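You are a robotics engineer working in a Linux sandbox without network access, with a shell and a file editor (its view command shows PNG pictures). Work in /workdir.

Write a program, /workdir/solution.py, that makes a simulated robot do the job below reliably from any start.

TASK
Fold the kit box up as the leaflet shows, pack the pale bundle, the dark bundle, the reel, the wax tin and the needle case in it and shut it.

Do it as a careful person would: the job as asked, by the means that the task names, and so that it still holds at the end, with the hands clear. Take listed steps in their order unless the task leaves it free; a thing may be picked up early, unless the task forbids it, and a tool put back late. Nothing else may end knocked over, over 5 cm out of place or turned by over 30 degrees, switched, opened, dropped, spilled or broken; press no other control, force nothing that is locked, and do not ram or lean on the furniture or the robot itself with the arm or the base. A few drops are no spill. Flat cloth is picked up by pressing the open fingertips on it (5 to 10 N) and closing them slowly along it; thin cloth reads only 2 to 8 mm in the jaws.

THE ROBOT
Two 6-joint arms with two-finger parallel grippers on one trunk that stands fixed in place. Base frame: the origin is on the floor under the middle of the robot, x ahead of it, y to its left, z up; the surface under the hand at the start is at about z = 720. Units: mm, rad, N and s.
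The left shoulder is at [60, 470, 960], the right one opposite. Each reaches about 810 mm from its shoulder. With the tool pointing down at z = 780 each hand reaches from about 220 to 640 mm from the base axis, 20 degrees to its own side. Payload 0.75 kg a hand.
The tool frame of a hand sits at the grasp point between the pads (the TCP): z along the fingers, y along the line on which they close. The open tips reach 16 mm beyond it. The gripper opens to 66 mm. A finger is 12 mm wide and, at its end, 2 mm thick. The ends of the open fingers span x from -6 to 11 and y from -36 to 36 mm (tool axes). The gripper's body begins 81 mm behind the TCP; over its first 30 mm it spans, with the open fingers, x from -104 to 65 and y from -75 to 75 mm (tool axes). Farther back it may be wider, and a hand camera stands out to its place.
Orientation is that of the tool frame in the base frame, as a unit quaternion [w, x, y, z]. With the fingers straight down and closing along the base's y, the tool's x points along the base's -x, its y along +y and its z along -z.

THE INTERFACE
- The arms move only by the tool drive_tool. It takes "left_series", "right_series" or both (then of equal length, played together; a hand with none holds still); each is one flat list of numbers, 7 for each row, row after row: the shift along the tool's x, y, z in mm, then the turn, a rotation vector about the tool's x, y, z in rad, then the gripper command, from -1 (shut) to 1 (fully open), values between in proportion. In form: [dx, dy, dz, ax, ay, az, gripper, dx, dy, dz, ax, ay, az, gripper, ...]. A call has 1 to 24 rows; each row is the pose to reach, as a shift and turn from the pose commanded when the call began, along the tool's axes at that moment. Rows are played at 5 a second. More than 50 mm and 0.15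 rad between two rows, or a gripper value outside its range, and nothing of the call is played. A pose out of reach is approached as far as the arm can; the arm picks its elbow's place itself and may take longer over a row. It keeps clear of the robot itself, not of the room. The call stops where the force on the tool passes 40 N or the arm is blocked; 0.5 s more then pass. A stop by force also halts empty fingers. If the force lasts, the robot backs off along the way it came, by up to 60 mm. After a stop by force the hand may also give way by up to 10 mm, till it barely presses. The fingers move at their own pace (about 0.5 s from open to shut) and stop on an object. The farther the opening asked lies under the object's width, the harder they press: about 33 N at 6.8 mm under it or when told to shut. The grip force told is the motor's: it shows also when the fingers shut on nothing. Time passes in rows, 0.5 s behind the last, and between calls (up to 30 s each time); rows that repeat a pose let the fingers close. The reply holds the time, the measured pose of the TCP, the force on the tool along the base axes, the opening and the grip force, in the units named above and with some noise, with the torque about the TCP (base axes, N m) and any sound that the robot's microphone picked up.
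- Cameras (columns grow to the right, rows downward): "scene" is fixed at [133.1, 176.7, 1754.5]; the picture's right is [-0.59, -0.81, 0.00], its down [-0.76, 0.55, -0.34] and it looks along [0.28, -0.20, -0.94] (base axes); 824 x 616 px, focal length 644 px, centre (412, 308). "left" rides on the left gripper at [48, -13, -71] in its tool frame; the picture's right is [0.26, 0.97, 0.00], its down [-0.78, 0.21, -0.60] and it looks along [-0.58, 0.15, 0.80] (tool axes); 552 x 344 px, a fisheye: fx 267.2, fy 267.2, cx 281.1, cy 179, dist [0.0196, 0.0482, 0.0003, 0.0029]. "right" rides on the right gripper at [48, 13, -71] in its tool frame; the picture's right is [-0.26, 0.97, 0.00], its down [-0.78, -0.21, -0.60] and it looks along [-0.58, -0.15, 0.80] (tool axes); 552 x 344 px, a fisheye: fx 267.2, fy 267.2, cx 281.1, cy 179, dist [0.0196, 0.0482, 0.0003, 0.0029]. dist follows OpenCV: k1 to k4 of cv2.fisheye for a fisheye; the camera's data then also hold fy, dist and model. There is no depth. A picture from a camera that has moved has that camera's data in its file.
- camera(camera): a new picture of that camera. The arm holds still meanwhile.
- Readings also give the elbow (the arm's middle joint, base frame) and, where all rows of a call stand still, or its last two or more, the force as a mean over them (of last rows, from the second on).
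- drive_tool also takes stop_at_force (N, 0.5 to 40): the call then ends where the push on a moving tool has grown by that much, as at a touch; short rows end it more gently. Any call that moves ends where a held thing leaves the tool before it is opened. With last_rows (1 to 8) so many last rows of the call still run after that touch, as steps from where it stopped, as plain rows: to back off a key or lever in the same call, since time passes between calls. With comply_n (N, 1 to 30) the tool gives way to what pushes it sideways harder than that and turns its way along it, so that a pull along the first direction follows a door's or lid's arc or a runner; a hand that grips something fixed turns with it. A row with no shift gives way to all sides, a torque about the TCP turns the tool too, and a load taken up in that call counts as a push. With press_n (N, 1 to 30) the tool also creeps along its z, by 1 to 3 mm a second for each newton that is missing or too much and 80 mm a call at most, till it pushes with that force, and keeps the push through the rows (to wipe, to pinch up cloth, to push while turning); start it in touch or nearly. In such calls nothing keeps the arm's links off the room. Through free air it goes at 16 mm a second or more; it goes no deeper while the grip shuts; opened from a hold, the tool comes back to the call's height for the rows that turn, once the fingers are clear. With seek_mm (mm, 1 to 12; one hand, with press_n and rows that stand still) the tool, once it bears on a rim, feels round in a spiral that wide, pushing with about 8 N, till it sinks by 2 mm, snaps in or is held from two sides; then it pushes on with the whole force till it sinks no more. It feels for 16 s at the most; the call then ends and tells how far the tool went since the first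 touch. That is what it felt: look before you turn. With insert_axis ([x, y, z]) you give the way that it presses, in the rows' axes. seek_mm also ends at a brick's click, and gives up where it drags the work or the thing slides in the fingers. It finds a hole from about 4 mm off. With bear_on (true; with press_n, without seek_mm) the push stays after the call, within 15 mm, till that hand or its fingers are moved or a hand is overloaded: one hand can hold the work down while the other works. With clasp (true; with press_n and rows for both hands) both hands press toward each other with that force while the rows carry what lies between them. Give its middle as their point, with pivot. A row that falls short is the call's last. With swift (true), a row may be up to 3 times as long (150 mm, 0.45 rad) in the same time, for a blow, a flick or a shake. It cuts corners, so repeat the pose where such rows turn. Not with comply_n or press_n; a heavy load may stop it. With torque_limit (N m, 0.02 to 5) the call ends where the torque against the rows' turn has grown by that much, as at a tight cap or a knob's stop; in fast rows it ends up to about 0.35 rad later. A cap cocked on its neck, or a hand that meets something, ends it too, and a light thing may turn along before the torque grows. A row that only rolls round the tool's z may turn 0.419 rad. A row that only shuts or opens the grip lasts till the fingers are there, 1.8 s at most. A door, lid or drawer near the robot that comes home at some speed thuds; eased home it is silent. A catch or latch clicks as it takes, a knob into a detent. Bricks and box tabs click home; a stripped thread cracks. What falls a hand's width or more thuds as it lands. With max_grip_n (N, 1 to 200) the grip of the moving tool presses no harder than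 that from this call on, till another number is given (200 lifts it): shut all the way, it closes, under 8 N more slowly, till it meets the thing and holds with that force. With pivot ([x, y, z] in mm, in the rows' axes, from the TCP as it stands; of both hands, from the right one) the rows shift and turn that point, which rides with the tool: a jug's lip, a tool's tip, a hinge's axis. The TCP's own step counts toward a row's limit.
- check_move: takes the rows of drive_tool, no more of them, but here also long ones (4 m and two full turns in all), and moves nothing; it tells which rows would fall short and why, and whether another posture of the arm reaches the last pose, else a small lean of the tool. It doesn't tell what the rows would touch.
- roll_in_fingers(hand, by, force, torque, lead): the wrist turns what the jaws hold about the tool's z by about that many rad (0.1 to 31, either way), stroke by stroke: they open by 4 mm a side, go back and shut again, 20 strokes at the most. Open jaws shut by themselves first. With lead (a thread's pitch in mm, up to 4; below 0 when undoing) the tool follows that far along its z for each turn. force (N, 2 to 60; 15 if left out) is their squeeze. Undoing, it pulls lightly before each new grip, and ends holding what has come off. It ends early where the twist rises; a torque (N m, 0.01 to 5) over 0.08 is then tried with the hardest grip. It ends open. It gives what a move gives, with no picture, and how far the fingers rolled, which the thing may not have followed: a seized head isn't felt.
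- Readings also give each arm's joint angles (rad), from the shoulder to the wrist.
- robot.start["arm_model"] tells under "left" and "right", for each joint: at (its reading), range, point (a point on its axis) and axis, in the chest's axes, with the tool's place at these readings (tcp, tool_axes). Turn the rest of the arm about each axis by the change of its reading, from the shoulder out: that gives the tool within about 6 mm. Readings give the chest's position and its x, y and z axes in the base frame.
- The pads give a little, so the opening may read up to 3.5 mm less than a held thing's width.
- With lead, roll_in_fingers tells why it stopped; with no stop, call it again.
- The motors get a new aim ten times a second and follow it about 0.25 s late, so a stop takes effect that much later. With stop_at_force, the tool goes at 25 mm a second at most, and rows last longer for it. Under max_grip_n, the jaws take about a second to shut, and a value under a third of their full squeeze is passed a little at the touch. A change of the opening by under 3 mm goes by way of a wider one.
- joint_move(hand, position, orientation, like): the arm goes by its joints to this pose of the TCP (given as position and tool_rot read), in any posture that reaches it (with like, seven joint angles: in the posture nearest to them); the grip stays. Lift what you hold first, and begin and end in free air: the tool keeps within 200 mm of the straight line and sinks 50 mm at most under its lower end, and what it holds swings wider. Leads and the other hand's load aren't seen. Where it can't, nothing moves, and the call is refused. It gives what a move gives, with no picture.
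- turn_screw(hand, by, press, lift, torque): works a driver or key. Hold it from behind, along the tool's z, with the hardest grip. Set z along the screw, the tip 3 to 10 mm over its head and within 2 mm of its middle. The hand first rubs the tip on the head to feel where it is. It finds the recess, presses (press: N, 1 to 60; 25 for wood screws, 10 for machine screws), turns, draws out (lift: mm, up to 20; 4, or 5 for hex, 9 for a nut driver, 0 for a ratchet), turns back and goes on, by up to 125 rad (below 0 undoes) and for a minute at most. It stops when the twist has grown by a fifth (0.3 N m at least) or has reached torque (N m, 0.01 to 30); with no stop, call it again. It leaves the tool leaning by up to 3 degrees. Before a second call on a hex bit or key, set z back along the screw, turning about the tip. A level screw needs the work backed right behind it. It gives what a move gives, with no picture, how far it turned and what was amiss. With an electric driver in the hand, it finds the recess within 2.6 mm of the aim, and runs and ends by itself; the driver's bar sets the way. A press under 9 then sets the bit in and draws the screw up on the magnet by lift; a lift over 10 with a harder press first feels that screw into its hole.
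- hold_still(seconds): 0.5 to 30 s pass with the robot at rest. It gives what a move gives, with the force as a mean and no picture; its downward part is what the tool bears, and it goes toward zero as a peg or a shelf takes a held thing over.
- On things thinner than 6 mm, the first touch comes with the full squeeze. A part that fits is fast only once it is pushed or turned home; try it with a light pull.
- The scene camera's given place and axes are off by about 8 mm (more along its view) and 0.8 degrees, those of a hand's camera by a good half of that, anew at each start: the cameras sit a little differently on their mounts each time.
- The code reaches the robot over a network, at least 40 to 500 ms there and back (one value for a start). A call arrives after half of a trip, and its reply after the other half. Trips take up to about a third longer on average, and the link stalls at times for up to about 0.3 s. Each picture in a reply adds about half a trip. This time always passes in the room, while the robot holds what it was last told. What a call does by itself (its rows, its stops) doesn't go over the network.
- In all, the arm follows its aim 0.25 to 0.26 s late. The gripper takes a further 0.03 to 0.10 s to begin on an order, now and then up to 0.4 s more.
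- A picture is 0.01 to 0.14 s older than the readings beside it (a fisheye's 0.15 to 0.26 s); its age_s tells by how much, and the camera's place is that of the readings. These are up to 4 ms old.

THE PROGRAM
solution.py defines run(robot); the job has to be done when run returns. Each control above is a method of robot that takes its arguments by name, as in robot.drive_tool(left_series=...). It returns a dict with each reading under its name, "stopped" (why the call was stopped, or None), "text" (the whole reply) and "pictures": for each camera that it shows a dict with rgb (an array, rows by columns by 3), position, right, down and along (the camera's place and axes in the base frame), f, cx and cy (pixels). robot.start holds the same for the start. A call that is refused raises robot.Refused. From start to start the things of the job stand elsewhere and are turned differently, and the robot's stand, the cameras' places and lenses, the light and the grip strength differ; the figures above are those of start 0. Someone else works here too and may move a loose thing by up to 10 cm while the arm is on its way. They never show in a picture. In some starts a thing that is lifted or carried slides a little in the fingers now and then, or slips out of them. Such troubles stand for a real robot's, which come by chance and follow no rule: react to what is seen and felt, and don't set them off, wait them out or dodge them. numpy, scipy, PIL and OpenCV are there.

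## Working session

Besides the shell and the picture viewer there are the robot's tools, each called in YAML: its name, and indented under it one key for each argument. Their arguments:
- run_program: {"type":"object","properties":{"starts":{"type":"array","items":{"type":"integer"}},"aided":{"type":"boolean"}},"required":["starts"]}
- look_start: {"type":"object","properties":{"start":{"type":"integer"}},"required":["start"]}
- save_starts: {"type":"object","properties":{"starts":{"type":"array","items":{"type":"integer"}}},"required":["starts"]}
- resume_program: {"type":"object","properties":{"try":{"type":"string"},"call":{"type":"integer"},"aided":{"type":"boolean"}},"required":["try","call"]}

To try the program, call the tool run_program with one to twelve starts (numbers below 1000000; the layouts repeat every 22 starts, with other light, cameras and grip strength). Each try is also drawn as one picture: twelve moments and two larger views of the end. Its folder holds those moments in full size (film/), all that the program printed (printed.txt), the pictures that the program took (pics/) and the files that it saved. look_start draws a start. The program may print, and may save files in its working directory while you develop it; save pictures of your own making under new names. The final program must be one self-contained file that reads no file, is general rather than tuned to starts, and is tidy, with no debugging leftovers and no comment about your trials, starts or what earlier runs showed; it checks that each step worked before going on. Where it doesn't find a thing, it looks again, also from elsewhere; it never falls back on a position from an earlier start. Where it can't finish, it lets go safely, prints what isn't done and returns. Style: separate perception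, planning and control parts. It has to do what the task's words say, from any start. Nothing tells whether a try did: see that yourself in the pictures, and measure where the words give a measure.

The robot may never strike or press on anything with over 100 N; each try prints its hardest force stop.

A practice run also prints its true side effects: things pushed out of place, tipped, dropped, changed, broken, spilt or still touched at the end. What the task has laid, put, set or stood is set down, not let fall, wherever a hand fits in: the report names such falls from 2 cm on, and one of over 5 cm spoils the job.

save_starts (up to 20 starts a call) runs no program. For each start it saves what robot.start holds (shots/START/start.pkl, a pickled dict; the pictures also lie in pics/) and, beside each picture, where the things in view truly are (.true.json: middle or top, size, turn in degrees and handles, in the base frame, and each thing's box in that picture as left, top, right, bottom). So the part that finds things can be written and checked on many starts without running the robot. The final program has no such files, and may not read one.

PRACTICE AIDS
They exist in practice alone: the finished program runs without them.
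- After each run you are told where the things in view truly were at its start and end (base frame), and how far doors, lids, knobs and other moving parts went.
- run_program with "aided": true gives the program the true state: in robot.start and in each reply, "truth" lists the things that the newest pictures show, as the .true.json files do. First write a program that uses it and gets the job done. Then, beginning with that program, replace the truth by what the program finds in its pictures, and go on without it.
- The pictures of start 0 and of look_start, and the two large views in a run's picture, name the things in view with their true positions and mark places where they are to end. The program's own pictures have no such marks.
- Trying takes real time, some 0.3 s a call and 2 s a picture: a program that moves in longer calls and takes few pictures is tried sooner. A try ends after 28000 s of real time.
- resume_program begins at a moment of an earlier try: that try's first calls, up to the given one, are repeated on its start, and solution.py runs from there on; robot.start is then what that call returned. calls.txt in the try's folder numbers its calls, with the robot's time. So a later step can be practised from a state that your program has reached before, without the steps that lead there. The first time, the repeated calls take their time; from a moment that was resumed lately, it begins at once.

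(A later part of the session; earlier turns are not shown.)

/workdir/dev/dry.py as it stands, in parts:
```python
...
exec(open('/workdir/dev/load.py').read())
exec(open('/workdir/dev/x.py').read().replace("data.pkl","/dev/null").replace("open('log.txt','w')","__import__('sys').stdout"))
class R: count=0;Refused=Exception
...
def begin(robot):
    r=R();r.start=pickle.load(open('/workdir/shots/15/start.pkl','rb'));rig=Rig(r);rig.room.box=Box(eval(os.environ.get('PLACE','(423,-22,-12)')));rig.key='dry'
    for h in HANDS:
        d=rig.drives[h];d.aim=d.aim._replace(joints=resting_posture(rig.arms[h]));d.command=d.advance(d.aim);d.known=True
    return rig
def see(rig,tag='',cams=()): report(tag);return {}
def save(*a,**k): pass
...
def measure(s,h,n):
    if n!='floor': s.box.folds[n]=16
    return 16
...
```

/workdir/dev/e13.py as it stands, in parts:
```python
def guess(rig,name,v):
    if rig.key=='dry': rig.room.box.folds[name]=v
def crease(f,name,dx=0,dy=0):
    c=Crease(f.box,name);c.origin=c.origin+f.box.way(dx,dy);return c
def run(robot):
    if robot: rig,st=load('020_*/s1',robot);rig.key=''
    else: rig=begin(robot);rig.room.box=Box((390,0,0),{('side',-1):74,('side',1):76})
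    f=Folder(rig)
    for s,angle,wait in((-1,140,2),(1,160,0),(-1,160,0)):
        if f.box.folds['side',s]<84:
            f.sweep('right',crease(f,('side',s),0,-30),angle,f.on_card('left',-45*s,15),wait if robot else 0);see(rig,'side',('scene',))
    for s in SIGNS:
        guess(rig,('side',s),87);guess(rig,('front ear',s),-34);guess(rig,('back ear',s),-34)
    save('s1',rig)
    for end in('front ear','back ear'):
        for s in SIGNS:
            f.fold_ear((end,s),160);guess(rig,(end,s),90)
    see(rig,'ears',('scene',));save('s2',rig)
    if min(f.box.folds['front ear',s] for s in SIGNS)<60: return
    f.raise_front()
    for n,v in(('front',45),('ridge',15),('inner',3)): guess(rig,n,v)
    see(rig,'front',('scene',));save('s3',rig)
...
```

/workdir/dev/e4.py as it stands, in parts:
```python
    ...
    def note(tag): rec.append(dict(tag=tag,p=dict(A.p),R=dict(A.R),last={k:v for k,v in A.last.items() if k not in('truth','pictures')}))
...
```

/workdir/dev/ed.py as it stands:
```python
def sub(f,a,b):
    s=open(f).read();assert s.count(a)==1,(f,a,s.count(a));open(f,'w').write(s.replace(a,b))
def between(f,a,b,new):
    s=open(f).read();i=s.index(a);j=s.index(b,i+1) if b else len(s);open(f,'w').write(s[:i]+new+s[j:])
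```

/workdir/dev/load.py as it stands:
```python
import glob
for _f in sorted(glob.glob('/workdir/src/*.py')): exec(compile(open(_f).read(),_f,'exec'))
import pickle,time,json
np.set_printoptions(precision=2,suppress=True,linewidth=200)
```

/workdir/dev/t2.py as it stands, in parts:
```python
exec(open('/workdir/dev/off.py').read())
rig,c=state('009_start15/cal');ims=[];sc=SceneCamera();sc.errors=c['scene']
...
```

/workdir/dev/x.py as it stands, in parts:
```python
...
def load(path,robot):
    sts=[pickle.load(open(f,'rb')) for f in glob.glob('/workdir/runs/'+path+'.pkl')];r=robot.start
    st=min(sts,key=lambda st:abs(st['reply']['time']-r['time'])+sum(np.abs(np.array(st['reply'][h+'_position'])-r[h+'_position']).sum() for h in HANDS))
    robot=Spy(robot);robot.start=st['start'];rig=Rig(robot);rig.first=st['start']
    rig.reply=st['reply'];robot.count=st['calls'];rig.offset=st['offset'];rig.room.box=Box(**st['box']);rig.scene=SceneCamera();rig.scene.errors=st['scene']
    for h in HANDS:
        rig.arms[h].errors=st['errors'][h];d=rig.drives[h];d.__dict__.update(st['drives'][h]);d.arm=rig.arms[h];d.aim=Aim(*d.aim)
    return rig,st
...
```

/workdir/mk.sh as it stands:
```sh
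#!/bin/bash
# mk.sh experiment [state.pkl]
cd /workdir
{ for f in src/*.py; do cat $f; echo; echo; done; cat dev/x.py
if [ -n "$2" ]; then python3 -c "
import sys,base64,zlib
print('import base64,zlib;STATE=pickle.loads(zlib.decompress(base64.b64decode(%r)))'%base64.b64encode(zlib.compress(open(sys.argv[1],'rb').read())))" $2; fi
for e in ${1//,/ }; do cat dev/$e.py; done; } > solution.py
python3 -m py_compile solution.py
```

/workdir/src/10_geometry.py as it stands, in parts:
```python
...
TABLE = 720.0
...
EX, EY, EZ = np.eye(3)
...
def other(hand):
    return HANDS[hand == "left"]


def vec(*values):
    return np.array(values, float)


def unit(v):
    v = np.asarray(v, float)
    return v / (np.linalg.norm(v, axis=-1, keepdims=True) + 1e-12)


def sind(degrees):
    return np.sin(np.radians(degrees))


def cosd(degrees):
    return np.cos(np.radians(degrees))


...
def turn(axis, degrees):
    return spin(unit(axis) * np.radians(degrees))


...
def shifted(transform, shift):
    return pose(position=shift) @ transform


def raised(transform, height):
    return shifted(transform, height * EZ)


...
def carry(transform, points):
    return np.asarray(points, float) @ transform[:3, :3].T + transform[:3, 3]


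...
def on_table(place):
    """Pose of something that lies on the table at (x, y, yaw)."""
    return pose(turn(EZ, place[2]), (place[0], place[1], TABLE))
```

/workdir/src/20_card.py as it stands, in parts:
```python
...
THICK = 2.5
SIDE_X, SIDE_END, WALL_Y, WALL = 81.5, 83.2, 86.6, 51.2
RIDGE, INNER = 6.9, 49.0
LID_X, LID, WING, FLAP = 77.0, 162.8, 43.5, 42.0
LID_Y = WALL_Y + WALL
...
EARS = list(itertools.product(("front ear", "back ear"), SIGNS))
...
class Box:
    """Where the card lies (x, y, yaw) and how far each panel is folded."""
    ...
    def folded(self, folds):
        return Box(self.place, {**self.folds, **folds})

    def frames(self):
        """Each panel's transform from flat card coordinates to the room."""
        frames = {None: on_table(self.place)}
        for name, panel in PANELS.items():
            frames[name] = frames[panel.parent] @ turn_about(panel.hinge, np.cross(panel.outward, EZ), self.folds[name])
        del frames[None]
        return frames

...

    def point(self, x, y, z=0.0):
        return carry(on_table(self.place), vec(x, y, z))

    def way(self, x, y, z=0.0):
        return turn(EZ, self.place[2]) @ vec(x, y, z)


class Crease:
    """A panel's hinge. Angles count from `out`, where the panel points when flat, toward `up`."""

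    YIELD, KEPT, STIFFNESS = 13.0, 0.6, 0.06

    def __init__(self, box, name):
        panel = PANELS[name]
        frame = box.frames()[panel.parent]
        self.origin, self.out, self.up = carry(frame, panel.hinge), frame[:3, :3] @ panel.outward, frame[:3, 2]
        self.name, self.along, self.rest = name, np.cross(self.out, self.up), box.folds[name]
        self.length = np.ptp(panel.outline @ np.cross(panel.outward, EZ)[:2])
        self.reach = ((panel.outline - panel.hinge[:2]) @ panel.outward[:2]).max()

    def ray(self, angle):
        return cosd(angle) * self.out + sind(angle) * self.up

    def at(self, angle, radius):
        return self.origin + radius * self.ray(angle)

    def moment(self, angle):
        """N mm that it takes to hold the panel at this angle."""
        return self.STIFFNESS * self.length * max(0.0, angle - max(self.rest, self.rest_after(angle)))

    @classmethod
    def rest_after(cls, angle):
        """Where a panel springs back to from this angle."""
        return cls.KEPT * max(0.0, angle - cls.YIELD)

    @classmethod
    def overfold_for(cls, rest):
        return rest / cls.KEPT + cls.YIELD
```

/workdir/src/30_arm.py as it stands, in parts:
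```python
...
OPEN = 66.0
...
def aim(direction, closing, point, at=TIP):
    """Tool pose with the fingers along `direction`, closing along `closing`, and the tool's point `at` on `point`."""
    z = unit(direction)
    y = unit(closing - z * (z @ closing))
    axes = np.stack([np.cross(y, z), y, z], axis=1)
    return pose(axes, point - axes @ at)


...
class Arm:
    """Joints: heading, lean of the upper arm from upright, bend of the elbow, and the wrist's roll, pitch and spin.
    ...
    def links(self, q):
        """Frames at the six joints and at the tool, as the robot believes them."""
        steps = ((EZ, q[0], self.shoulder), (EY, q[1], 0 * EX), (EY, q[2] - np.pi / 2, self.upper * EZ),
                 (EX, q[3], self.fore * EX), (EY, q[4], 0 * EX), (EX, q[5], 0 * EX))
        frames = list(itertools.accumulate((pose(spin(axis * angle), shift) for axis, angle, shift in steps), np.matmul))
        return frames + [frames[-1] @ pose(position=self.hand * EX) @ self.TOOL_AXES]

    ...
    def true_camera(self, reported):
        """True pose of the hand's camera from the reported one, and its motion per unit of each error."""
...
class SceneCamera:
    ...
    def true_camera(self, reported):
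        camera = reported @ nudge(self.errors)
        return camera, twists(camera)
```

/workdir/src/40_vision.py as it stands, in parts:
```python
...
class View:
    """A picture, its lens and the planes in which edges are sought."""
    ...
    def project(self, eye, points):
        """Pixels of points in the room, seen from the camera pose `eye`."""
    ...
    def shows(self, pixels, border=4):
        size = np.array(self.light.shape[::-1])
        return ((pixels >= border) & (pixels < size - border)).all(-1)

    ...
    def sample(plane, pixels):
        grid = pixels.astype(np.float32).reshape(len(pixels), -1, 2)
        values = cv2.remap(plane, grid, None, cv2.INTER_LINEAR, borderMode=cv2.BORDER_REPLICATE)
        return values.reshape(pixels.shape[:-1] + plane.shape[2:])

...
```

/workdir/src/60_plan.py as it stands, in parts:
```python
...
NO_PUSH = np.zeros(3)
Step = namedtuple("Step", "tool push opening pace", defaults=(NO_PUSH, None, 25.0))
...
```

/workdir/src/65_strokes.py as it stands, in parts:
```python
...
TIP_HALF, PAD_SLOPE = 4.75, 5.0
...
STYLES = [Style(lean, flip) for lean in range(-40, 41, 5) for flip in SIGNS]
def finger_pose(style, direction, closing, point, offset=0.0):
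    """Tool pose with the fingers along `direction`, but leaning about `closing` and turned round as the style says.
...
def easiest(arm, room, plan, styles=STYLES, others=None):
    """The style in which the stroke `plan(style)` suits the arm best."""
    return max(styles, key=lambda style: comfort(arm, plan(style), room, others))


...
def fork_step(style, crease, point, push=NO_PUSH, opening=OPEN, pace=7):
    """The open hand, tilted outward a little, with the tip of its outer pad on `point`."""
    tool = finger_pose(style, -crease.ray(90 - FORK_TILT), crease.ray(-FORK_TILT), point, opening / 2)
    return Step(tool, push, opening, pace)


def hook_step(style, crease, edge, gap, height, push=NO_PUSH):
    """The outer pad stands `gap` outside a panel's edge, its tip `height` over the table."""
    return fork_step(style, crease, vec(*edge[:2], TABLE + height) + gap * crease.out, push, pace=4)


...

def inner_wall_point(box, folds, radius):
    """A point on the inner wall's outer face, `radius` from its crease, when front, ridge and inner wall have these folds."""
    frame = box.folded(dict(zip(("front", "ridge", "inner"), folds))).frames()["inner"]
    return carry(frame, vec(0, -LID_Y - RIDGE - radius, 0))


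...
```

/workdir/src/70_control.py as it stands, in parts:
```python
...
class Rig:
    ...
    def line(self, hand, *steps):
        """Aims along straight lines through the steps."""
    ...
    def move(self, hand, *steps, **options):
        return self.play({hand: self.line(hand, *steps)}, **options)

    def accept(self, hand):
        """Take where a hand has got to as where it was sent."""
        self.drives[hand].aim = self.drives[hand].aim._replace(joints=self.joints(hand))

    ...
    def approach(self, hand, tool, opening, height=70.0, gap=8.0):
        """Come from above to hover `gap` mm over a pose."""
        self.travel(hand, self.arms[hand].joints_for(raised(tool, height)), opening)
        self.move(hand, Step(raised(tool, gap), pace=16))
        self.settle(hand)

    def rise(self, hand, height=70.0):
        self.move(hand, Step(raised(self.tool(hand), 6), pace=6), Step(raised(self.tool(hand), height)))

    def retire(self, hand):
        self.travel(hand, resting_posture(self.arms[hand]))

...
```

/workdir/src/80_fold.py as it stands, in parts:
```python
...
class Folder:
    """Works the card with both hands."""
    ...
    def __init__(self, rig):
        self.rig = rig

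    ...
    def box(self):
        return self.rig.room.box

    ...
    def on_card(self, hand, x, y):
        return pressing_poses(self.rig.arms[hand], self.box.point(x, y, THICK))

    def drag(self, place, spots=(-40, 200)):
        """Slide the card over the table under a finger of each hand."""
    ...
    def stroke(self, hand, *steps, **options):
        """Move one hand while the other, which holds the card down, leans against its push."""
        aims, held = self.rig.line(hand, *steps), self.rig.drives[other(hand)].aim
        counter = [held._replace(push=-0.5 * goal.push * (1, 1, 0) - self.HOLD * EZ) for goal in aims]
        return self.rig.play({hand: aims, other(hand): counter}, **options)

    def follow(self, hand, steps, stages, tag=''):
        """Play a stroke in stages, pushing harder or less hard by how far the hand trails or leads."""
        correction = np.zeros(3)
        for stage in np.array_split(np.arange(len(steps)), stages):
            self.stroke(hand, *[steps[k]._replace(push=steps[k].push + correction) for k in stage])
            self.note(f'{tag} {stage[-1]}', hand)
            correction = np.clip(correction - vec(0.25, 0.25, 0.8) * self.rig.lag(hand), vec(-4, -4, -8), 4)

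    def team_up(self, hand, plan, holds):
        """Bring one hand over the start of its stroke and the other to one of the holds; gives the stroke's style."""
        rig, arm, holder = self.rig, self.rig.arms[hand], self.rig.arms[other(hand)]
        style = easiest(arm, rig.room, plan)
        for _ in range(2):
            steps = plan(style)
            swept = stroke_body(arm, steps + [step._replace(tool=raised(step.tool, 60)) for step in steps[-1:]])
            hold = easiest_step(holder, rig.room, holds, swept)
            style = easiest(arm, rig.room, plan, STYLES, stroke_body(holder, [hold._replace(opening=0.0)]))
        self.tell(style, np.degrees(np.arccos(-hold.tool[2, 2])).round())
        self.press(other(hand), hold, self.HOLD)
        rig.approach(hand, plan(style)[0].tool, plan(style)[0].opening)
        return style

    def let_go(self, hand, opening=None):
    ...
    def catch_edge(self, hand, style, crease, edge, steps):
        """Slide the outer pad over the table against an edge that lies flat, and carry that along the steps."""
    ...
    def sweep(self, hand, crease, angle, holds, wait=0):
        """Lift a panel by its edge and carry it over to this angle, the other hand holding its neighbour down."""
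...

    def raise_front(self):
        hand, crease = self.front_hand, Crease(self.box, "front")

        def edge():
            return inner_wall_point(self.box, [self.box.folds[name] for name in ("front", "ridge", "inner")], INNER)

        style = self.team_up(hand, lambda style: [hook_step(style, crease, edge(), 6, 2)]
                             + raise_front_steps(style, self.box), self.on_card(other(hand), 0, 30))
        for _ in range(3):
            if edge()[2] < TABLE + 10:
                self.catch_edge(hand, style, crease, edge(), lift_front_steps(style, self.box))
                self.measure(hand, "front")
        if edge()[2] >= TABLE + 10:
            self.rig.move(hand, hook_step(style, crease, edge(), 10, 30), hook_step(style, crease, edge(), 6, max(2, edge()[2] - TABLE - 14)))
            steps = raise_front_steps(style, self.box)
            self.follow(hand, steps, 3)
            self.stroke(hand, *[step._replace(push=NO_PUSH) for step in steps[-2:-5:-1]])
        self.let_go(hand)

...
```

```bash
cd /workdir; python3 - <<'E'
exec(open('dev/ed.py').read())
between('src/20_card.py','    YIELD, KEPT','\n\n    def __init__(self, box, name)','    YIELD, KEPT, STRENGTH = 11.0, 0.6, 0.7')
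between('src/20_card.py','    def moment(','    @classmethod','''    def moment(self, angle):
        """N mm that it takes to hold the panel at this angle."""
        farthest = max(angle, self.overfold_for(max(self.rest, 0)))
        share = (angle - self.rest_after(farthest)) / (farthest - self.rest_after(farthest))
        return self.STRENGTH * self.length * (1 + 0.004 * farthest) * max(0.0, share)

''')
sub('src/20_card.py','''    def point(self, x, y, z=0.0):''','''    def outside(self, name, y):
        """The point on the middle line of a panel's outer face that lies at this y on the flat card."""
        return carry(self.frames()[name], vec(0, y, 0))

    def point(self, x, y, z=0.0):''')
between('src/65_strokes.py','def inner_wall_point',None,'''Chain = namedtuple("Chain", "names edge lift rise opening")
FRONT = Chain(("front", "ridge", "inner"), -LID_Y - RIDGE - INNER,
              ((4, 3, 1), (9, 6, 3), (15, 10, 5), (23, 14, 7), (38, 19, 9)),
              ((22, 12, 5), (40, 17, 7), (58, 20, 8), (74, 24, 9), (86, 30, 11)), 30.0)
BACK = Chain(("back", "lid"), LID_Y + LID + THICK / 2,
             ((2, 1), (5, 4), (10, 8), (18, 12), (30, 15)),
             ((18, 8), (32, 10), (46, 11), (60, 11), (74, 12), (86, 14), (90, 27)), OPEN)


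def chain_point(box, chain, folds=(), back=0.0):
    """A point `back` mm from the free edge of a chain of panels that have these folds."""
    return box.folded(dict(zip(chain.names, folds))).outside(chain.names[-1], chain.edge - back * np.sign(chain.edge))


def chain_lift_steps(style, box, chain):
    """The outer pad carries a chain's free edge up by friction."""
    crease, edges = Crease(box, chain.names[0]), [chain_point(box, chain, folds) for folds in chain.lift]
    return [fork_step(style, crease, edge, preload * unit(crease.origin - edge) + 1.5 * EZ)
            for edge, preload in zip(edges, (11, 10, 8, 6, 4))]


def chain_rise_steps(style, box, chain):
    """The outer pad pushes a chain along till its first panel stands."""
    crease = Crease(box, chain.names[0])
    return [fork_step(style, crease, chain_point(box, chain, folds) - 16 * crease.ray(max(sum(folds), 79)),
                      -2 * crease.out, OPEN if folds[0] < 50 else chain.opening, 14)
            for folds in chain.rise if folds[0] > crease.rest + 5]


def roll_over_steps(style, box):
    """The inner finger takes the inner wall over the ears and the outer one comes down behind the front wall.

    The jaws then shut aslant, which lifts the tabs over the floor to their slots.
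    """
    inward, front = box.way(0, 1), box.point(0, -WALL_Y - THICK / 2)

    def step(point, tilt, behind, push, sink):
        lean = max(0, -tilt) * np.pi / 180 * (TABLE + WALL - point[2])
        opening = np.clip(((point - front) @ inward + behind + 0.8 * lean) / cosd(tilt), 0, OPEN)
        axes = turn(np.cross(inward, EZ), tilt)
        return Step(finger_pose(style, -axes @ EZ, axes @ inward, point, opening / 2), push * inward - sink * EZ, opening, 7)

    start = chain_point(box, FRONT, back=21)
    start -= inward * (12 + max(0, (start - chain_point(box, FRONT)) @ inward))
    table = (((64, 20, 7), 18, 10, 1, 0), ((78, 27, 10), 18, 10, 2, 0), ((87, 42, 14), 18, 8, 3, 1),
             ((89, 58, 16), 18, 7, 3, 2), ((89, 80, 18), 18, 5, 2, 3), ((89, 88, 32), 10, 3, 2, 3),
             ((89, 88, 46), -4, 2, 2, 2), ((90, 86, 60), -20, 1, 3, 1))
    over = [step(start, 18, 10, 0, 0)] + [step(chain_point(box, FRONT, folds, 13), *row) for folds, *row in table]
    home = [step(chain_point(box, FRONT, folds, 13), tilt, -4, 2, 0)._replace(opening=0.0)
            for folds, tilt in (((90, 75, 95), -20), ((90, 70, 110), -10), ((90, 85, 95), 0))]
    return over, home


def shutting_steps(style, box):
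    """The shut fingers push the lid over and down."""
    heading, twist = style
    now = vec(box.folds["back"], box.folds["lid"])
    table = [now - (7, 0)] + [folds for folds in ((62, 12), (76, 16), (86, 26), (88, 42), (88, 56), (88, 68), (88, 78),
                                                  (88, 85), (90, 90)) if sum(folds) > now.sum() + 4]
    steps = []
    for folds in table:
        lean = np.interp(sum(folds), (90, 180), (48, 25))
        axes = turn(EZ, box.place[2] + heading - 90) @ turn(EY, -lean) @ turn(EZ, twist)
        tool = aim(-axes[:, 2], axes[:, 1], chain_point(box, BACK, folds, 30))
        face = box.way(0, -sind(sum(folds)), cosd(sum(folds)))
        steps.append(Step(shifted(tool, -TIP_HALF * abs(tool[:3, 0] @ face) * face), 1.5 * face, 0.0, 12))
    return steps


SHUTTING_STYLES = list(itertools.product((-30, -15, 0, 15, 30), range(-180, 180, 45)))
''')
sub('src/80_fold.py','def team_up(self, hand, plan, holds):','def team_up(self, hand, plan, holds, styles=STYLES):')
sub('src/80_fold.py','style = easiest(arm, rig.room, plan)\n','style = easiest(arm, rig.room, plan, styles)\n')
sub('src/80_fold.py','rig.room, plan, STYLES, stroke_body','rig.room, plan, styles, stroke_body')
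between('src/80_fold.py','    def raise_front(',None,'''    def raise_chain(self, hand, chain, holds):
        crease = Crease(self.box, chain.names[0])
        style = self.team_up(hand, lambda style: [hook_step(style, crease, chain_point(self.box, chain), 6, 2)]
                             + chain_rise_steps(style, self.box, chain), holds)
        for _ in range(3):
            if chain_point(self.box, chain)[2] < TABLE + 10:
                self.catch_edge(hand, style, crease, chain_point(self.box, chain), chain_lift_steps(style, self.box, chain))
                self.measure(hand, chain.names[0])
        edge = chain_point(self.box, chain)
        if edge[2] >= TABLE + 10:
            height = max(2, edge[2] - TABLE - 16)
            self.rig.move(hand, hook_step(style, crease, edge, 10, height + 25), hook_step(style, crease, edge, 6, height))
            steps = chain_rise_steps(style, self.box, chain)
            self.follow(hand, steps, 3)
            self.stroke(hand, *[step._replace(push=NO_PUSH) for step in steps[-2:-6:-1]])
        self.let_go(hand)

    def roll_over(self):
        hand = self.front_hand
        style = self.team_up(hand, lambda style: roll_over_steps(style, self.box)[0], self.on_card(other(hand), 0, 45))
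        over, home = roll_over_steps(style, self.box)
        self.follow(hand, over, 5)
        for step in home:
            self.stroke(hand, *[step] * 3, max_grip_n=200)
            self.note('squeezed', hand)
        self.stroke(hand, *[home[-1]._replace(opening=30.0, push=NO_PUSH)] * 3)
        self.note('opened', hand)
        self.let_go(hand)

    def shut_lid(self):
        rig, hand = self.rig, self.lid_hand
        style = easiest(rig.arms[hand], rig.room, lambda style: shutting_steps(style, self.box), SHUTTING_STYLES)
        self.tell(style)
        steps = shutting_steps(style, self.box)
        before = shifted(steps[0].tool, self.box.way(0, 45))
        rig.approach(hand, before, 0.0, 30, 0)
        for step in steps:
            rig.move(hand, step)
            self.note('lid', hand)
        for push in (self.box.way(0, -3, -5), self.box.way(0, -6, -10)):
            rig.move(hand, steps[-1]._replace(push=push), steps[-1]._replace(push=push))
            self.note('home', hand)
        for height in (4, 12, 30):
            rig.move(hand, Step(raised(steps[-1].tool, height), pace=4))
            self.note('off', hand)
        rig.rise(hand, 60)
        rig.retire(hand)
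''')
open('dev/e14.py','w').write('''def guess(rig,name,v):
    if rig.key=='dry': rig.room.box.folds[name]=v
def run(robot):
    if robot: rig,st=load('024_*/s3',robot);rig.key=''
    else: rig=begin(robot);rig.room.box=Box((390,0,0),{('side',-1):85,('side',1):85,**dict.fromkeys(EARS,90),'front':45,'ridge':10})
    f=Folder(rig)
    f.roll_over()
    for n in FRONT.names: guess(rig,n,90)
    see(rig,'rolled');save('s4',rig)
    if f.box.folds['front']<80: return
    f.drag(vec(388,-100,0),(-20,200));rig.retire('right');rig.retire('left');see(rig,'dragged');save('s5',rig)
    for name in(('wing',-1),('wing',1),'flap'):
        s=name[1] if name!='flap' else 0
        rig.room.spared=EARS+[w for w in(('wing',-1),('wing',1)) if w!=name and f.box.folds[w]>20]
        f.sweep('left',Crease(f.box,name),168,[h for x in(0,-25*s) for y in(160,185) for h in f.on_card('right',x,y)],0);guess(rig,name,94);see(rig,'wing',('scene',))
    rig.room.spared=[]
    save('s6',rig)
    f.raise_chain('left',BACK,f.on_card('right',0,-10));guess(rig,'back',50);guess(rig,'lid',9);see(rig,'lid up');save('s7',rig)
    if f.box.folds['back']<30: return
    f.shut_lid();see(rig,'shut');save('s8',rig)
''')
E
./mk.sh e14; time python3 dev/dry.py e14
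```

```text
   Style(lean=-10, flip=1) 34.0
rolled       {'step': 0.68, 'marginl': (0.35, 1), 'hands': 15, 'rooml': 24, 'marginr': (0.19, 1), 'roomr': 26} t=37
dragged      {'step': 0.69, 'marginr': (0.28, 1), 'hands': 97, 'roomr': 32, 'marginl': (0.36, 4), 'rooml': 32} t=70
   Style(lean=10, flip=-1) 22.0
   offset 1.4999999999998863 3.410605131648481e-13
wing         {'step': 0.68, 'marginr': (0.1, 1), 'hands': 17, 'roomr': 20, 'marginl': (0.21, 4), 'rooml': 26} t=116
   Style(lean=-25, flip=-1) 22.0
   offset 1.4999999999997726 1.1368683772161603e-13
wing         {'step': 0.68, 'marginr': (0.22, 1), 'hands': 50, 'roomr': 23, 'marginl': (0.26, 1), 'rooml': 35} t=163
   Style(lean=10, flip=1) 34.0
   offset 1.4999999999999716 -1.1368683772161603e-13
wing         {'step': 0.7, 'marginr': (0.22, 1), 'hands': 39, 'roomr': 5, 'marginl': (0.43, 1), 'rooml': 61} t=206
   Style(lean=-40, flip=-1) 44.0
   offset 1.5000000000002274 1.1368683772161603e-13
lid up       {'step': 0.7, 'marginr': (0.42, 1), 'hands': 67, 'roomr': 1, 'marginl': (-0.25, 2), 'rooml': -2} t=266
   (-30, -180)
shut         {'step': 0.64, 'marginl': (-0.25, 2), 'hands': 187, 'rooml': -10} t=309
real	0m25.254s
user	0m24.848s
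sys	0m0.456s
```

```bash
cd /workdir; sed -i 's/f.drag(vec(388,-100,0),(-20,200))/f.drag(vec(*eval(os.environ.get("TO","(388,-40,0)"))),(-20,200))/' dev/e14.py; (TO="(388,0,0)" python3 dev/dry.py e14 | grep -v offset > tmp/d1.txt &  TO="(370,-45,0)" python3 dev/dry.py e14 | grep -v offset > tmp/d2.txt; wait); cat tmp/d1.txt tmp/d2.txt
```

```text
   Style(lean=-10, flip=1) 34.0
rolled       {'step': 0.68, 'marginl': (0.35, 1), 'hands': 15, 'rooml': 24, 'marginr': (0.19, 1), 'roomr': 26} t=37
dragged      {'step': 0.71, 'marginr': (0.28, 1), 'hands': 97, 'roomr': 36, 'marginl': (0.35, 4), 'rooml': 59} t=67
   Style(lean=30, flip=1) 44.0
wing         {'step': 0.68, 'marginr': (0.0, 1), 'hands': 48, 'roomr': -7, 'marginl': (0.17, 4), 'rooml': 23} t=115
   Style(lean=-20, flip=-1) 44.0
wing         {'step': 0.73, 'marginr': (0.05, 1), 'hands': 64, 'roomr': -6, 'marginl': (0.37, 1), 'rooml': 46} t=164
   Style(lean=20, flip=1) 44.0
wing         {'step': 0.68, 'marginr': (0.0, 1), 'hands': 45, 'roomr': -7, 'marginl': (0.46, 1), 'rooml': 46} t=207
   Style(lean=-5, flip=1) 44.0
lid up       {'step': 0.69, 'marginr': (0.27, 1), 'hands': 66, 'roomr': 1, 'marginl': (0.24, 4), 'rooml': 14} t=257
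   (15, 0)
shut         {'step': 0.68, 'marginl': (0.27, 4), 'hands': 205, 'rooml': 0} t=290
   Style(lean=-10, flip=1) 34.0
rolled       {'step': 0.68, 'marginl': (0.35, 1), 'hands': 15, 'rooml': 24, 'marginr': (0.19, 1), 'roomr': 26} t=37
dragged      {'step': 0.69, 'marginr': (0.28, 1), 'hands': 97, 'roomr': 34, 'marginl': (0.36, 4), 'rooml': 59} t=68
   Style(lean=35, flip=1) 34.0
wing         {'step': 0.68, 'marginr': (0.13, 1), 'hands': 26, 'roomr': 20, 'marginl': (0.19, 4), 'rooml': 8} t=116
   Style(lean=-20, flip=-1) 34.0
wing         {'step': 0.69, 'marginr': (0.12, 1), 'hands': 45, 'roomr': 17, 'marginl': (0.36, 1), 'rooml': 46} t=164
   Style(lean=20, flip=1) 34.0
wing         {'step': 0.67, 'marginr': (0.13, 1), 'hands': 47, 'roomr': 20, 'marginl': (0.45, 1), 'rooml': 46} t=208
   Style(lean=-35, flip=-1) 44.0
lid up       {'step': 0.71, 'marginr': (0.36, 1), 'hands': 69, 'roomr': 1, 'marginl': (0.19, 4), 'rooml': 11} t=267
   (15, 0)
shut         {'step': 0.72, 'marginl': (0.21, 1), 'hands': 158, 'rooml': 0} t=301
```

```bash
cd /workdir; sed -i 's/(388,-40,0)/(372,-48,0)/' dev/e14.py; ./mk.sh e14
```

```text
(no output)
```

resume_program:
  try: "024_start13"
  call: 491
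  aided: true

```text
start 13: the program ran to its end; ended at 824 s after 45 calls; force stops 0; side effects: none; picture: runs/025_start13/film.png
truly, at the start (base frame, mm): kit box middle [479.0, -29.0, 721.0], turned 11.0 degrees; pale bundle middle [573.0, 300.0, 732.0], turned -73.0 degrees; kit box inside top [479.0, -27.0, 723.0], turned 11.0 degrees; dark bundle middle [463.0, 393.0, 732.0], turned -102.0 degrees; reel middle [625.0, -388.0, 732.0], turned 42.0 degrees; wax tin middle [649.0, -262.0, 730.0], turned -130.0 degrees; needle case middle [340.0, -301.0, 729.0], turned -179.0 degrees; kit box inner wall middle [512.0, -195.0, 721.0], turned to -0.0 degrees (shut 90.0, open 0.0); kit box wall top middle [506.0, -168.0, 721.0], turned to -0.0 degrees (shut 90.0, open 0.0); kit box left front ear middle [396.0, -160.0, 721.0], turned to -0.0 degrees (shut 90.0, open 0.0); kit box front wall middle [501.0, -139.0, 721.0], turned to -0.0 degrees (shut 90.0, open 0.0); kit box left back ear middle [353.0, 60.0, 721.0], turned to 0.0 degrees (shut 90.0, open 0.0); kit box left lid wing middle [342.0, 171.0, 721.0], turned to 0.0 degrees (shut 90.0, open 0.0); kit box right front ear middle [606.0, -119.0, 721.0], turned to -0.0 degrees (shut 90.0, open 0.0); kit box back wall middle [458.0, 81.0, 721.0], turned to -0.0 degrees (shut 90.0, open 0.0); kit box lid middle [437.0, 186.0, 721.0], turned to 0.0 degrees (shut 90.0, open 0.0)
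truly, at the end (base frame, mm): kit box middle [402.0, -5.0, 721.0], turned 3.0 degrees; pale bundle middle [573.0, 300.0, 732.0], turned -73.0 degrees; kit box inside top [401.0, -3.0, 723.0], turned 3.0 degrees; dark bundle middle [463.0, 393.0, 732.0], turned -102.0 degrees; reel middle [625.0, -388.0, 732.0], turned 42.0 degrees; wax tin middle [649.0, -262.0, 730.0], turned -130.0 degrees; needle case middle [340.0, -301.0, 729.0], turned -179.0 degrees; kit box lid flap middle [384.0, 316.0, 722.0], turned to 0.0 degrees (shut 90.0, open 0.0); kit box left lid wing middle [293.0, 212.0, 722.0], turned to 0.1 degrees (shut 90.0, open 0.0); kit box lid middle [390.0, 214.0, 721.0], turned to -0.0 degrees (shut 90.0, open 0.0); kit box right lid wing middle [486.0, 222.0, 722.0], turned to 0.0 degrees (shut 90.0, open 0.0); pale slat middle [463.0, -606.0, 748.0], turned -90.0 degrees; gift tray middle [450.0, 585.0, 734.0], turned -90.0 degrees; kit box wall top middle [408.0, -123.0, 765.0], turned to 35.6 degrees (shut 90.0, open 0.0); kit box inner wall middle [407.0, -101.0, 779.0], turned to 66.5 degrees (shut 90.0, open 0.0); kit box front wall middle [407.0, -107.0, 742.0], turned to 51.5 degrees (shut 90.0, open 0.0)
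truly, parts that move: kit box inner wall turns from 90 (shut) to 0 (open) degrees: -0 at the start, -0.1 to 119.9 on the way, 66.5 at the end; kit box wall top turns from 90 (shut) to 0 (open) degrees: -0 at the start, -0 to 66.9 on the way, 35.6 at the end; kit box left front ear turns from 90 (shut) to 0 (open) degrees: -0 at the start, -76.7 to 171.9 on the way, 89.4 at the end; kit box front wall turns from 90 (shut) to 0 (open) degrees: -0 at the start, -0 to 91.1 on the way, 51.5 at the end; kit box left back ear turns from 90 (shut) to 0 (open) degrees: 0 at the start, -76.6 to 172 on the way, 92 at the end; kit box left lid wing turns from 90 (shut) to 0 (open) degrees: 0 at the start, 0 to 0.1 on the way, 0.1 at the end; kit box right front ear turns from 90 (shut) to 0 (open) degrees: -0 at the start, -17.5 to 166 on the way, 89.3 at the end; kit box back wall turns from 90 (shut) to 0 (open) degrees: -0 at the start, -0.5 to 0.3 on the way, 0 at the end
```

```bash
cd /workdir; cut -c1-200 runs/025_*/log.txt
```

```text
   Style(lean=-15, flip=1) 34.0
   1       r [   3.3 -109.8   91.5] lag [-1.3  0.9  0.2] F [-5 -6  1] w 0.0 | holder [ 0.3 -0.1  0.1] #507 front=73
   3       r [  3.6 -74.7  75.8] lag [-1.   2.1  0.6] F [-5 -8  4] w 41.1 | holder [ 0.3 -0.2 -0. ] #509 inner=13 ridge=38 front=91 feR=100 feL=97
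   5       r [  3.8 -66.6  45.9] lag [-0.8  2.6  2. ] F [-3 -4  9] w 49.8 | holder [ 0.4 -0.2 -0. ] #511 ridge=61 inner=34 front=91 feR=98 feL=98
   7       r [  4.1 -70.3  30.5] lag [-0.5  1.9 -1.2] F [-5 -8  5] w 37.6 | holder [ 0.4 -0.3 -0. ] #513 inner=71 ridge=62 front=91 feR=94 sR=86
   8       r [  3.3 -72.6  30.9] lag [-1.3  4.5 -0.9] F [ -6 -10   4] w 41.4 | holder [ 0.5 -0.3 -0. ] #515 inner=77 ridge=63 front=90 feR=93 sR=87
  squeezed r [  7.9 -85.   33.5] lag [ 3.3 -2.8  9.6] F [-5 -6 18] w 12.9 | holder [ 1.4  0.8 -0.2] #517 ridge=67 inner=113 front=90 feL=90 sR=88
  squeezed r [  8.  -84.   33.8] lag [ 3.4 -0.6 12.9] F [-1 -2  9] w 9.3 | holder [ 1.6  0.9 -0.2] #519 ridge=60 inner=120 front=90 feL=90 sR=88
  squeezed r [  9.6 -82.5  33.1] lag [ 5.  -1.3 14.9] F [-3 -5 14] w 7.9 | holder [ 2.3  1.4 -0.3] #521 ridge=60 inner=120 front=90 feL=90 sR=88
  opened   r [  8.1 -74.6  33. ] lag [ 3.6  6.6 14.8] F [-1 -1  3] w 30.1 | holder [ 2.1  1.2 -0.1] #523 ridge=47 inner=93 front=87 feL=89 sR=87
## measure t=812 call 526 [413.4  -0.2   3.5] front=52 ridge=36 inner=67 sL=83 feL=89 beL=92 sR=86 feR=89 beR=88
## measure t=818 call 530 [411.8   2.4   3.3] front=52 ridge=36 inner=66 sL=88 feL=89 beL=92 sR=83 feR=89 beR=88
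## rolled t=824 call 536 [412.    2.5   3.5] front=52 ridge=36 inner=66 sL=88 feL=89 beL=92 sR=83 feR=89 beR=88
saved s4 after call 536
```

```bash
cd /workdir; python3 - <<'E'
exec(open('/workdir/dev/load.py').read())
f=open('runs/025_start13/data.pkl','rb')
start=pickle.load(open('/workdir/shots/13/start.pkl','rb'));a=Arm('right',start)
while True:
    try: c,h,qc,q,qa,push,sense,F,M=pickle.load(f)
    except EOFError: break
    if h=='right' and c>=510 and c<530: print(c,'cmd-q',np.degrees(qc-q),'q',q,'dpos',(a.links(qc)[-1]-a.links(q)[-1])[:3,3].round(1),F,M)
E
ls runs/025_start13/pics | grep png | tail -14 | tr '\n' ' '; tail -5 runs/025_start13/printed.txt
```

```text
510 cmd-q [ 0.27  0.1  -0.27  0.53 -0.12 -0.91] q [0.84 0.83 1.48 0.01 0.45 0.87] dpos [-1.2  3.6  0.6] [-3.0, -4.2, 8.8] [-0.03, 0.11, 0.06]
512 cmd-q [ 0.41  0.04 -0.7  -0.44  0.56  0.33] q [ 0.94  0.99  1.19 -0.36  0.89  1.14] dpos [-0.   3.7  3.2] [-4.3, -7.8, 5.2] [0.26, 0.02, -0.05]
514 cmd-q [ 0.24 -0.05 -0.91 -0.14  0.52 -0.38] q [ 1.01  1.14  0.91 -0.48  1.26  1.16] dpos [0.8 4.1 4.9] [-6.0, -10.3, 4.5] [0.3, -0.06, 0.02]
516 cmd-q [ 1.03  0.51 -0.2   0.24 -1.47 -1.09] q [ 0.99  1.13  0.94 -0.49  1.26  1.18] dpos [-5.9 10.7 -5.1] [-4.4, -6.4, 18.5] [0.64, 0.05, -0.15]
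518 cmd-q [ 0.92 -0.88 -0.02  0.19 -1.64 -0.45] q [ 0.95  1.02  1.13 -0.43  1.02  1.18] dpos [-2.9 13.6  7.6] [-0.6, -1.9, 8.9] [-0.03, 0.1, -0.07]
520 cmd-q [ 0.85 -0.7   0.25  0.74 -2.23  0.79] q [ 0.91  0.94  1.28 -0.35  0.8   1.13] dpos [-3.8 13.6  5.5] [-2.8, -5.4, 14.0] [-0.51, 0.15, 0.09]
522 cmd-q [-0.24 -0.56  0.07  0.07  0.04 -0.04] q [ 0.92  0.94  1.28 -0.34  0.77  1.14] dpos [ 2.3 -0.5  4.7] [-0.7, -1.0, 2.9] [0.14, -0.13, 0.08]
524 cmd-q [ 0.02 -2.16 -0.74  0.45  0.28 -0.43] q [ 0.92  0.83  1.26 -0.31  0.89  1.09] dpos [ 3.8  6.9 23.3] [-0.2, 1.8, -4.5] [0.1, -0.13, 0.07]
525 cmd-q [ 0.01 -2.1  -0.74  0.44  0.22 -0.42] q [ 0.92  0.83  1.26 -0.31  0.89  1.09] dpos [ 3.9  6.9 22.8] [1.9, 2.3, -6.7] [0.13, -0.17, 0.09]
527 cmd-q [-0.28 -1.23  0.01  0.22  0.33 -0.11] q [ 0.33  0.02  1.96 -0.05  1.18  0.4 ] dpos [-0.7 -0.9  5.9] [7.5, 2.6, -1.3] [0.0, -0.27, 0.02]
557_right.png 559_right.png 561_right.png 563_right.png 565_right.png 567_right.png 569_right.png 571_right.png 573_right.png 577_right.png 581_left.png 583_scene.png 585_left.png 587_right.png 
```

```bash
cd /workdir; cat dev/off.py; ls runs/020_start13/pics | grep png | head -40 | tr '\n' ' '; ls runs/*/cal_*; python3 dev/tile.py --s 1.0 25 2 567 571 577 581
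```

```text
exec(open('/workdir/dev/load.py').read())
exec(open('/workdir/dev/x.py').read().replace("open('log.txt','w')","__import__('sys').stdout"))
import glob
def picture(f):
    p=json.load(open(f[:-3]+'json'));p['rgb']=cv2.imread(f)[...,::-1].copy();return p
class Dummy: count=0
def state(path):
    st=pickle.load(open('/workdir/runs/'+path+'.pkl','rb'));return restore(st,Dummy()),st
000_left.png 000_right.png 000_scene.png 004_scene.png 007_left.png 011_left.png 014_left.png 018_left.png 021_left.png 025_left.png 030_left.png 033_left.png 038_left.png 042_left.png 046_left.png 049_left.png 053_left.png 058_right.png 062_right.png 066_right.png 069_right.png 073_right.png 076_right.png 081_right.png 084_right.png 088_right.png 095_right.png 098_right.png 102_right.png 105_right.png 133_scene.png 135_left.png 137_right.png 153_right.png 155_right.png 157_right.png 160_right.png 162_right.png 165_right.png 167_right.png runs/019_start13/cal_-61_-36.pkl
runs/019_start15/cal_209_106.pkl
runs/019_start18/cal_-45_-229.pkl
runs/019_start7/cal_1_-140.pkl
runs/020_start13/cal_-61_-36.pkl
runs/020_start15/cal_209_106.pkl
runs/020_start18/cal_-45_-229.pkl
runs/020_start7/cal_1_-140.pkl
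```

View /workdir/tmp/a.png

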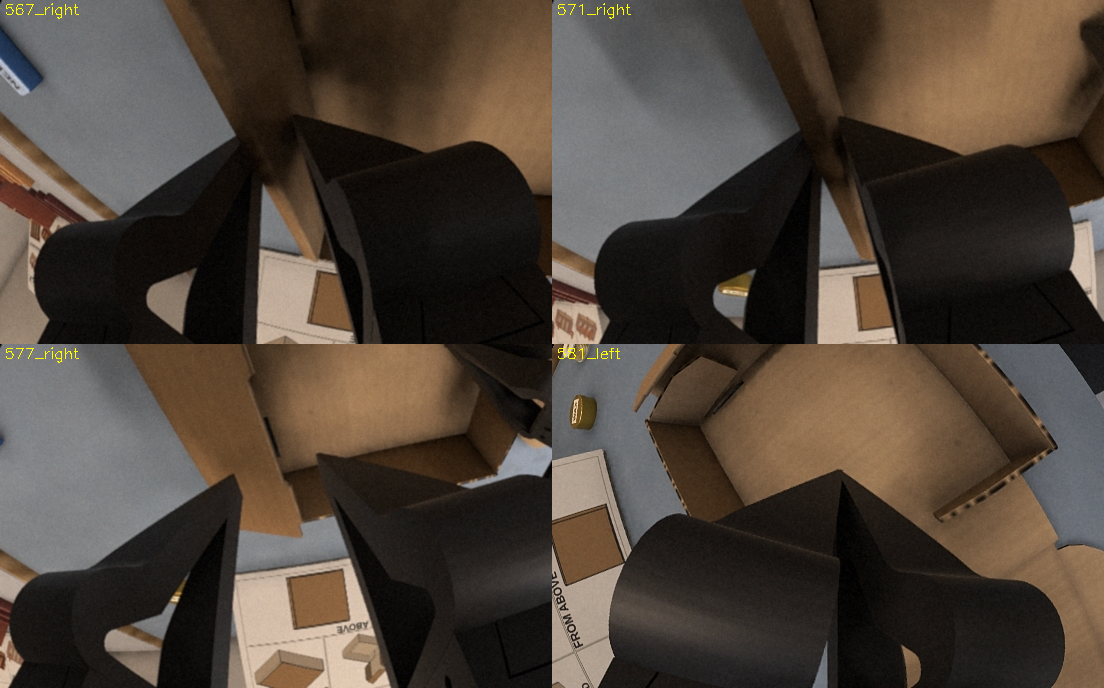

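```bash
cd /workdir; cat > dev/off.py <<'E'
exec(open('/workdir/dev/load.py').read())
exec(open('/workdir/dev/x.py').read().replace("open('log.txt','w')","__import__('sys').stdout").replace('data.pkl','/dev/null'))
import glob
def picture(f):
    p=json.load(open(f[:-3]+'json'));p['rgb']=cv2.imread(f)[...,::-1].copy();return p
def view_of(f): return View(f[:-4].split('_')[-1],picture(f))
def state(path):
    st=pickle.load(open(glob.glob('/workdir/runs/'+path+'.pkl')[0],'rb'))
    class R: start=st['reply'];Refused=Exception
    rig,st=load(path,R);rig.cameras={**rig.arms,'scene':rig.scene};return rig,st
def eye_of(rig,v): return rig.cameras[v.camera].true_camera(v.reported)[0]
E
python3 - <<'E'
exec(open('/workdir/dev/off.py').read())
rig,st=state('020_start13/cal_*');box=rig.room.box;ims=[]
xs,ys=np.meshgrid(np.arange(10,90,.125),np.arange(-68,-94,-.125));P=carry(on_table(box.place),np.stack([xs,ys,0*xs+2.5],-1))
c=[]
for f in sorted(glob.glob('runs/020_start13/pics/*.png'))[4:30]:
    v=view_of(f);e=eye_of(rig,v);px=v.project(e,P);d=P[100,300]-e[:3,3]
    if v.shows(px).all(): c.append((np.linalg.norm(d)/abs(unit(d)[2]),f,v.sample(v.rgb,px),d))
for s,f,im,d in sorted(c,key=lambda t:t[0])[:6]:
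    im=np.clip(im[...,::-1]*1.6,0,255).astype(np.uint8).copy();print(f[-12:],d@on_table(box.place)[:3,:3])
    for y in range(-70,-94,-5): cv2.line(im,(0,(-68-y)*8),(25,(-68-y)*8),(0,255,255));cv2.putText(im,str(y),(28,(-68-y)*8+4),0,.4,(0,255,255))
    for x in range(20,90,10): cv2.line(im,((x-10)*8,0),((x-10)*8,10),(0,255,255))
    ims.append(im)
cv2.imwrite('tmp/a.png',np.vstack([np.hstack(ims[i:i+2]) for i in(0,2,4)]))
E
```

```text
042_left.png [  66.5  -63.2 -186.6]
021_left.png [  70.6  -38.2 -214.7]
62_right.png [ 108.3  -49.9 -162.7]
58_right.png [ 154.8   65.7 -201.4]
018_left.png [  -7.8 -177.7 -193.3]
76_right.png [ 183.2   56.7 -127.5]
```

View /workdir/tmp/a.png

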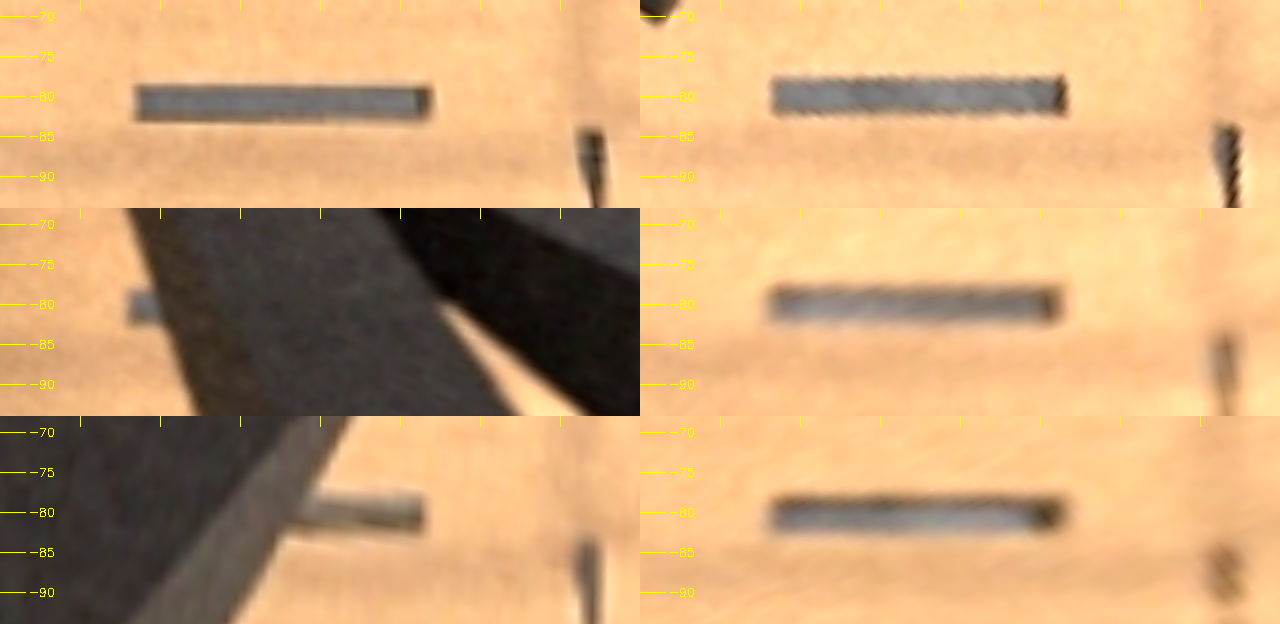

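```bash
cd /workdir; python3 - <<'E'
exec(open('dev/ed.py').read())
between('src/65_strokes.py','    start = chain_point(box, FRONT, back=21)','def shutting_steps','''    start = chain_point(box, FRONT, back=28)
    start -= inward * (12 + max(0, (start - chain_point(box, FRONT)) @ inward))
    now = vec(*(box.folds[name] for name in FRONT.names))
    rising = (((64, 20, 7), 1, 0), ((78, 27, 10), 3, 0), ((87, 42, 14), 4, 1), ((88, 60, 16), 3, 4))
    sinking = ((-61, 52, 18, 5, 0, 8), (-62, 42, 14, 3, 0, 9), (-64, 32, 5, 2, 0, 8), (-66, 25, -8, 2, 0, 6),
               (-67, 21, -20, 1, 1, 6))
    over = [step(start, 18, 10, 0, 0)]
    over += [step(chain_point(box, FRONT, np.maximum(folds, now), 28), 18, 8, push, sink) for folds, push, sink in rising]
    over += [step(box.point(0, y, z), *row) for y, z, *row in sinking]
    squeeze = [step(box.point(0, -78.5, 19), tilt, -4, 1, 7)._replace(opening=0.0) for tilt in (-20, -10, 0)]
    ease = [step(box.point(0, -78.5, z), 0, 0, 1, 12)._replace(opening=opening)
            for z, opening in zip(np.linspace(18, 12, 16), np.linspace(5, 12.5, 16))]
    return over, squeeze, ease


''')
between('src/80_fold.py','        over, home = roll_over_steps','    def shut_lid','''        over, squeeze, ease = roll_over_steps(style, self.box)
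        self.follow(hand, over, 5)
        for step in squeeze:
            self.stroke(hand, *[step] * 3, max_grip_n=200)
            self.note('squeezed', hand)
        self.stroke(hand, *ease)
        self.note('eased', hand)
        seat = ease[-1]._replace(opening=0.0, push=-20 * EZ)
        self.stroke(hand, *[seat._replace(push=ease[-1].push)] * 5, *[seat] * 3, max_grip_n=14)
        self.note('seated', hand)
        self.rig.accept(hand)
        self.stroke(hand, *[Step(self.rig.tool(hand), opening=30.0)] * 3, max_grip_n=200)
        self.note('opened', hand)
        self.let_go(hand)

''')
sub('dev/e14.py','''    f.roll_over()
    for n in FRONT.names: guess(rig,n,90)
    see(rig,'rolled');save('s4',rig)
''','''    for k in range(2):
        if f.box.folds['front']>80: break
        f.roll_over()
        for n in FRONT.names: guess(rig,n,90)
        see(rig,'rolled');save('s4',rig)
''')
E
./mk.sh e14; python3 dev/dry.py e14 | head -3
```

```text
   Style(lean=-10, flip=1) 34.0
rolled       {'step': 0.68, 'marginl': (0.35, 1), 'hands': 19, 'rooml': 24, 'marginr': (0.19, 1), 'roomr': 21} t=43
dragged      {'step': 0.69, 'marginr': (0.28, 1), 'hands': 97, 'roomr': 34, 'marginl': (0.36, 4), 'rooml': 59} t=75Traceback (most recent call last):
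  File "/workdir/dev/dry.py", line 35, in <module>
    run(None)
    ~~~^^^^^^
  File "<string>", line 17, in run
  File "/workdir/src/80_fold.py", line 128, in sweep
    self.catch_edge(hand, style, crease, crease.at(crease.rest, crease.reach), lift_steps(style, crease, PRELOAD))
    ~~~~~~~~~~~~~~~^^^^^^^^^^^^^^^^^^^^^^^^^^^^^^^^^^^^^^^^^^^^^^^^^^^^^^^^^^^^^^^^^^^^^^^^^^^^^^^^^^^^^^^^^^^^^^^
  File "/workdir/src/80_fold.py", line 113, in catch_edge
    self.tell('offset', offset @ crease.out, offset[2])
    ~~~~~~~~~^^^^^^^^^^^^^^^^^^^^^^^^^^^^^^^^^^^^^^^^^^
  File "<string>", line 45, in <lambda>
  File "<string>", line 6, in log
BrokenPipeError: [Errno 32] Broken pipe
Exception ignored on flushing sys.stdout:
BrokenPipeError: [Errno 32] Broken pipe
```

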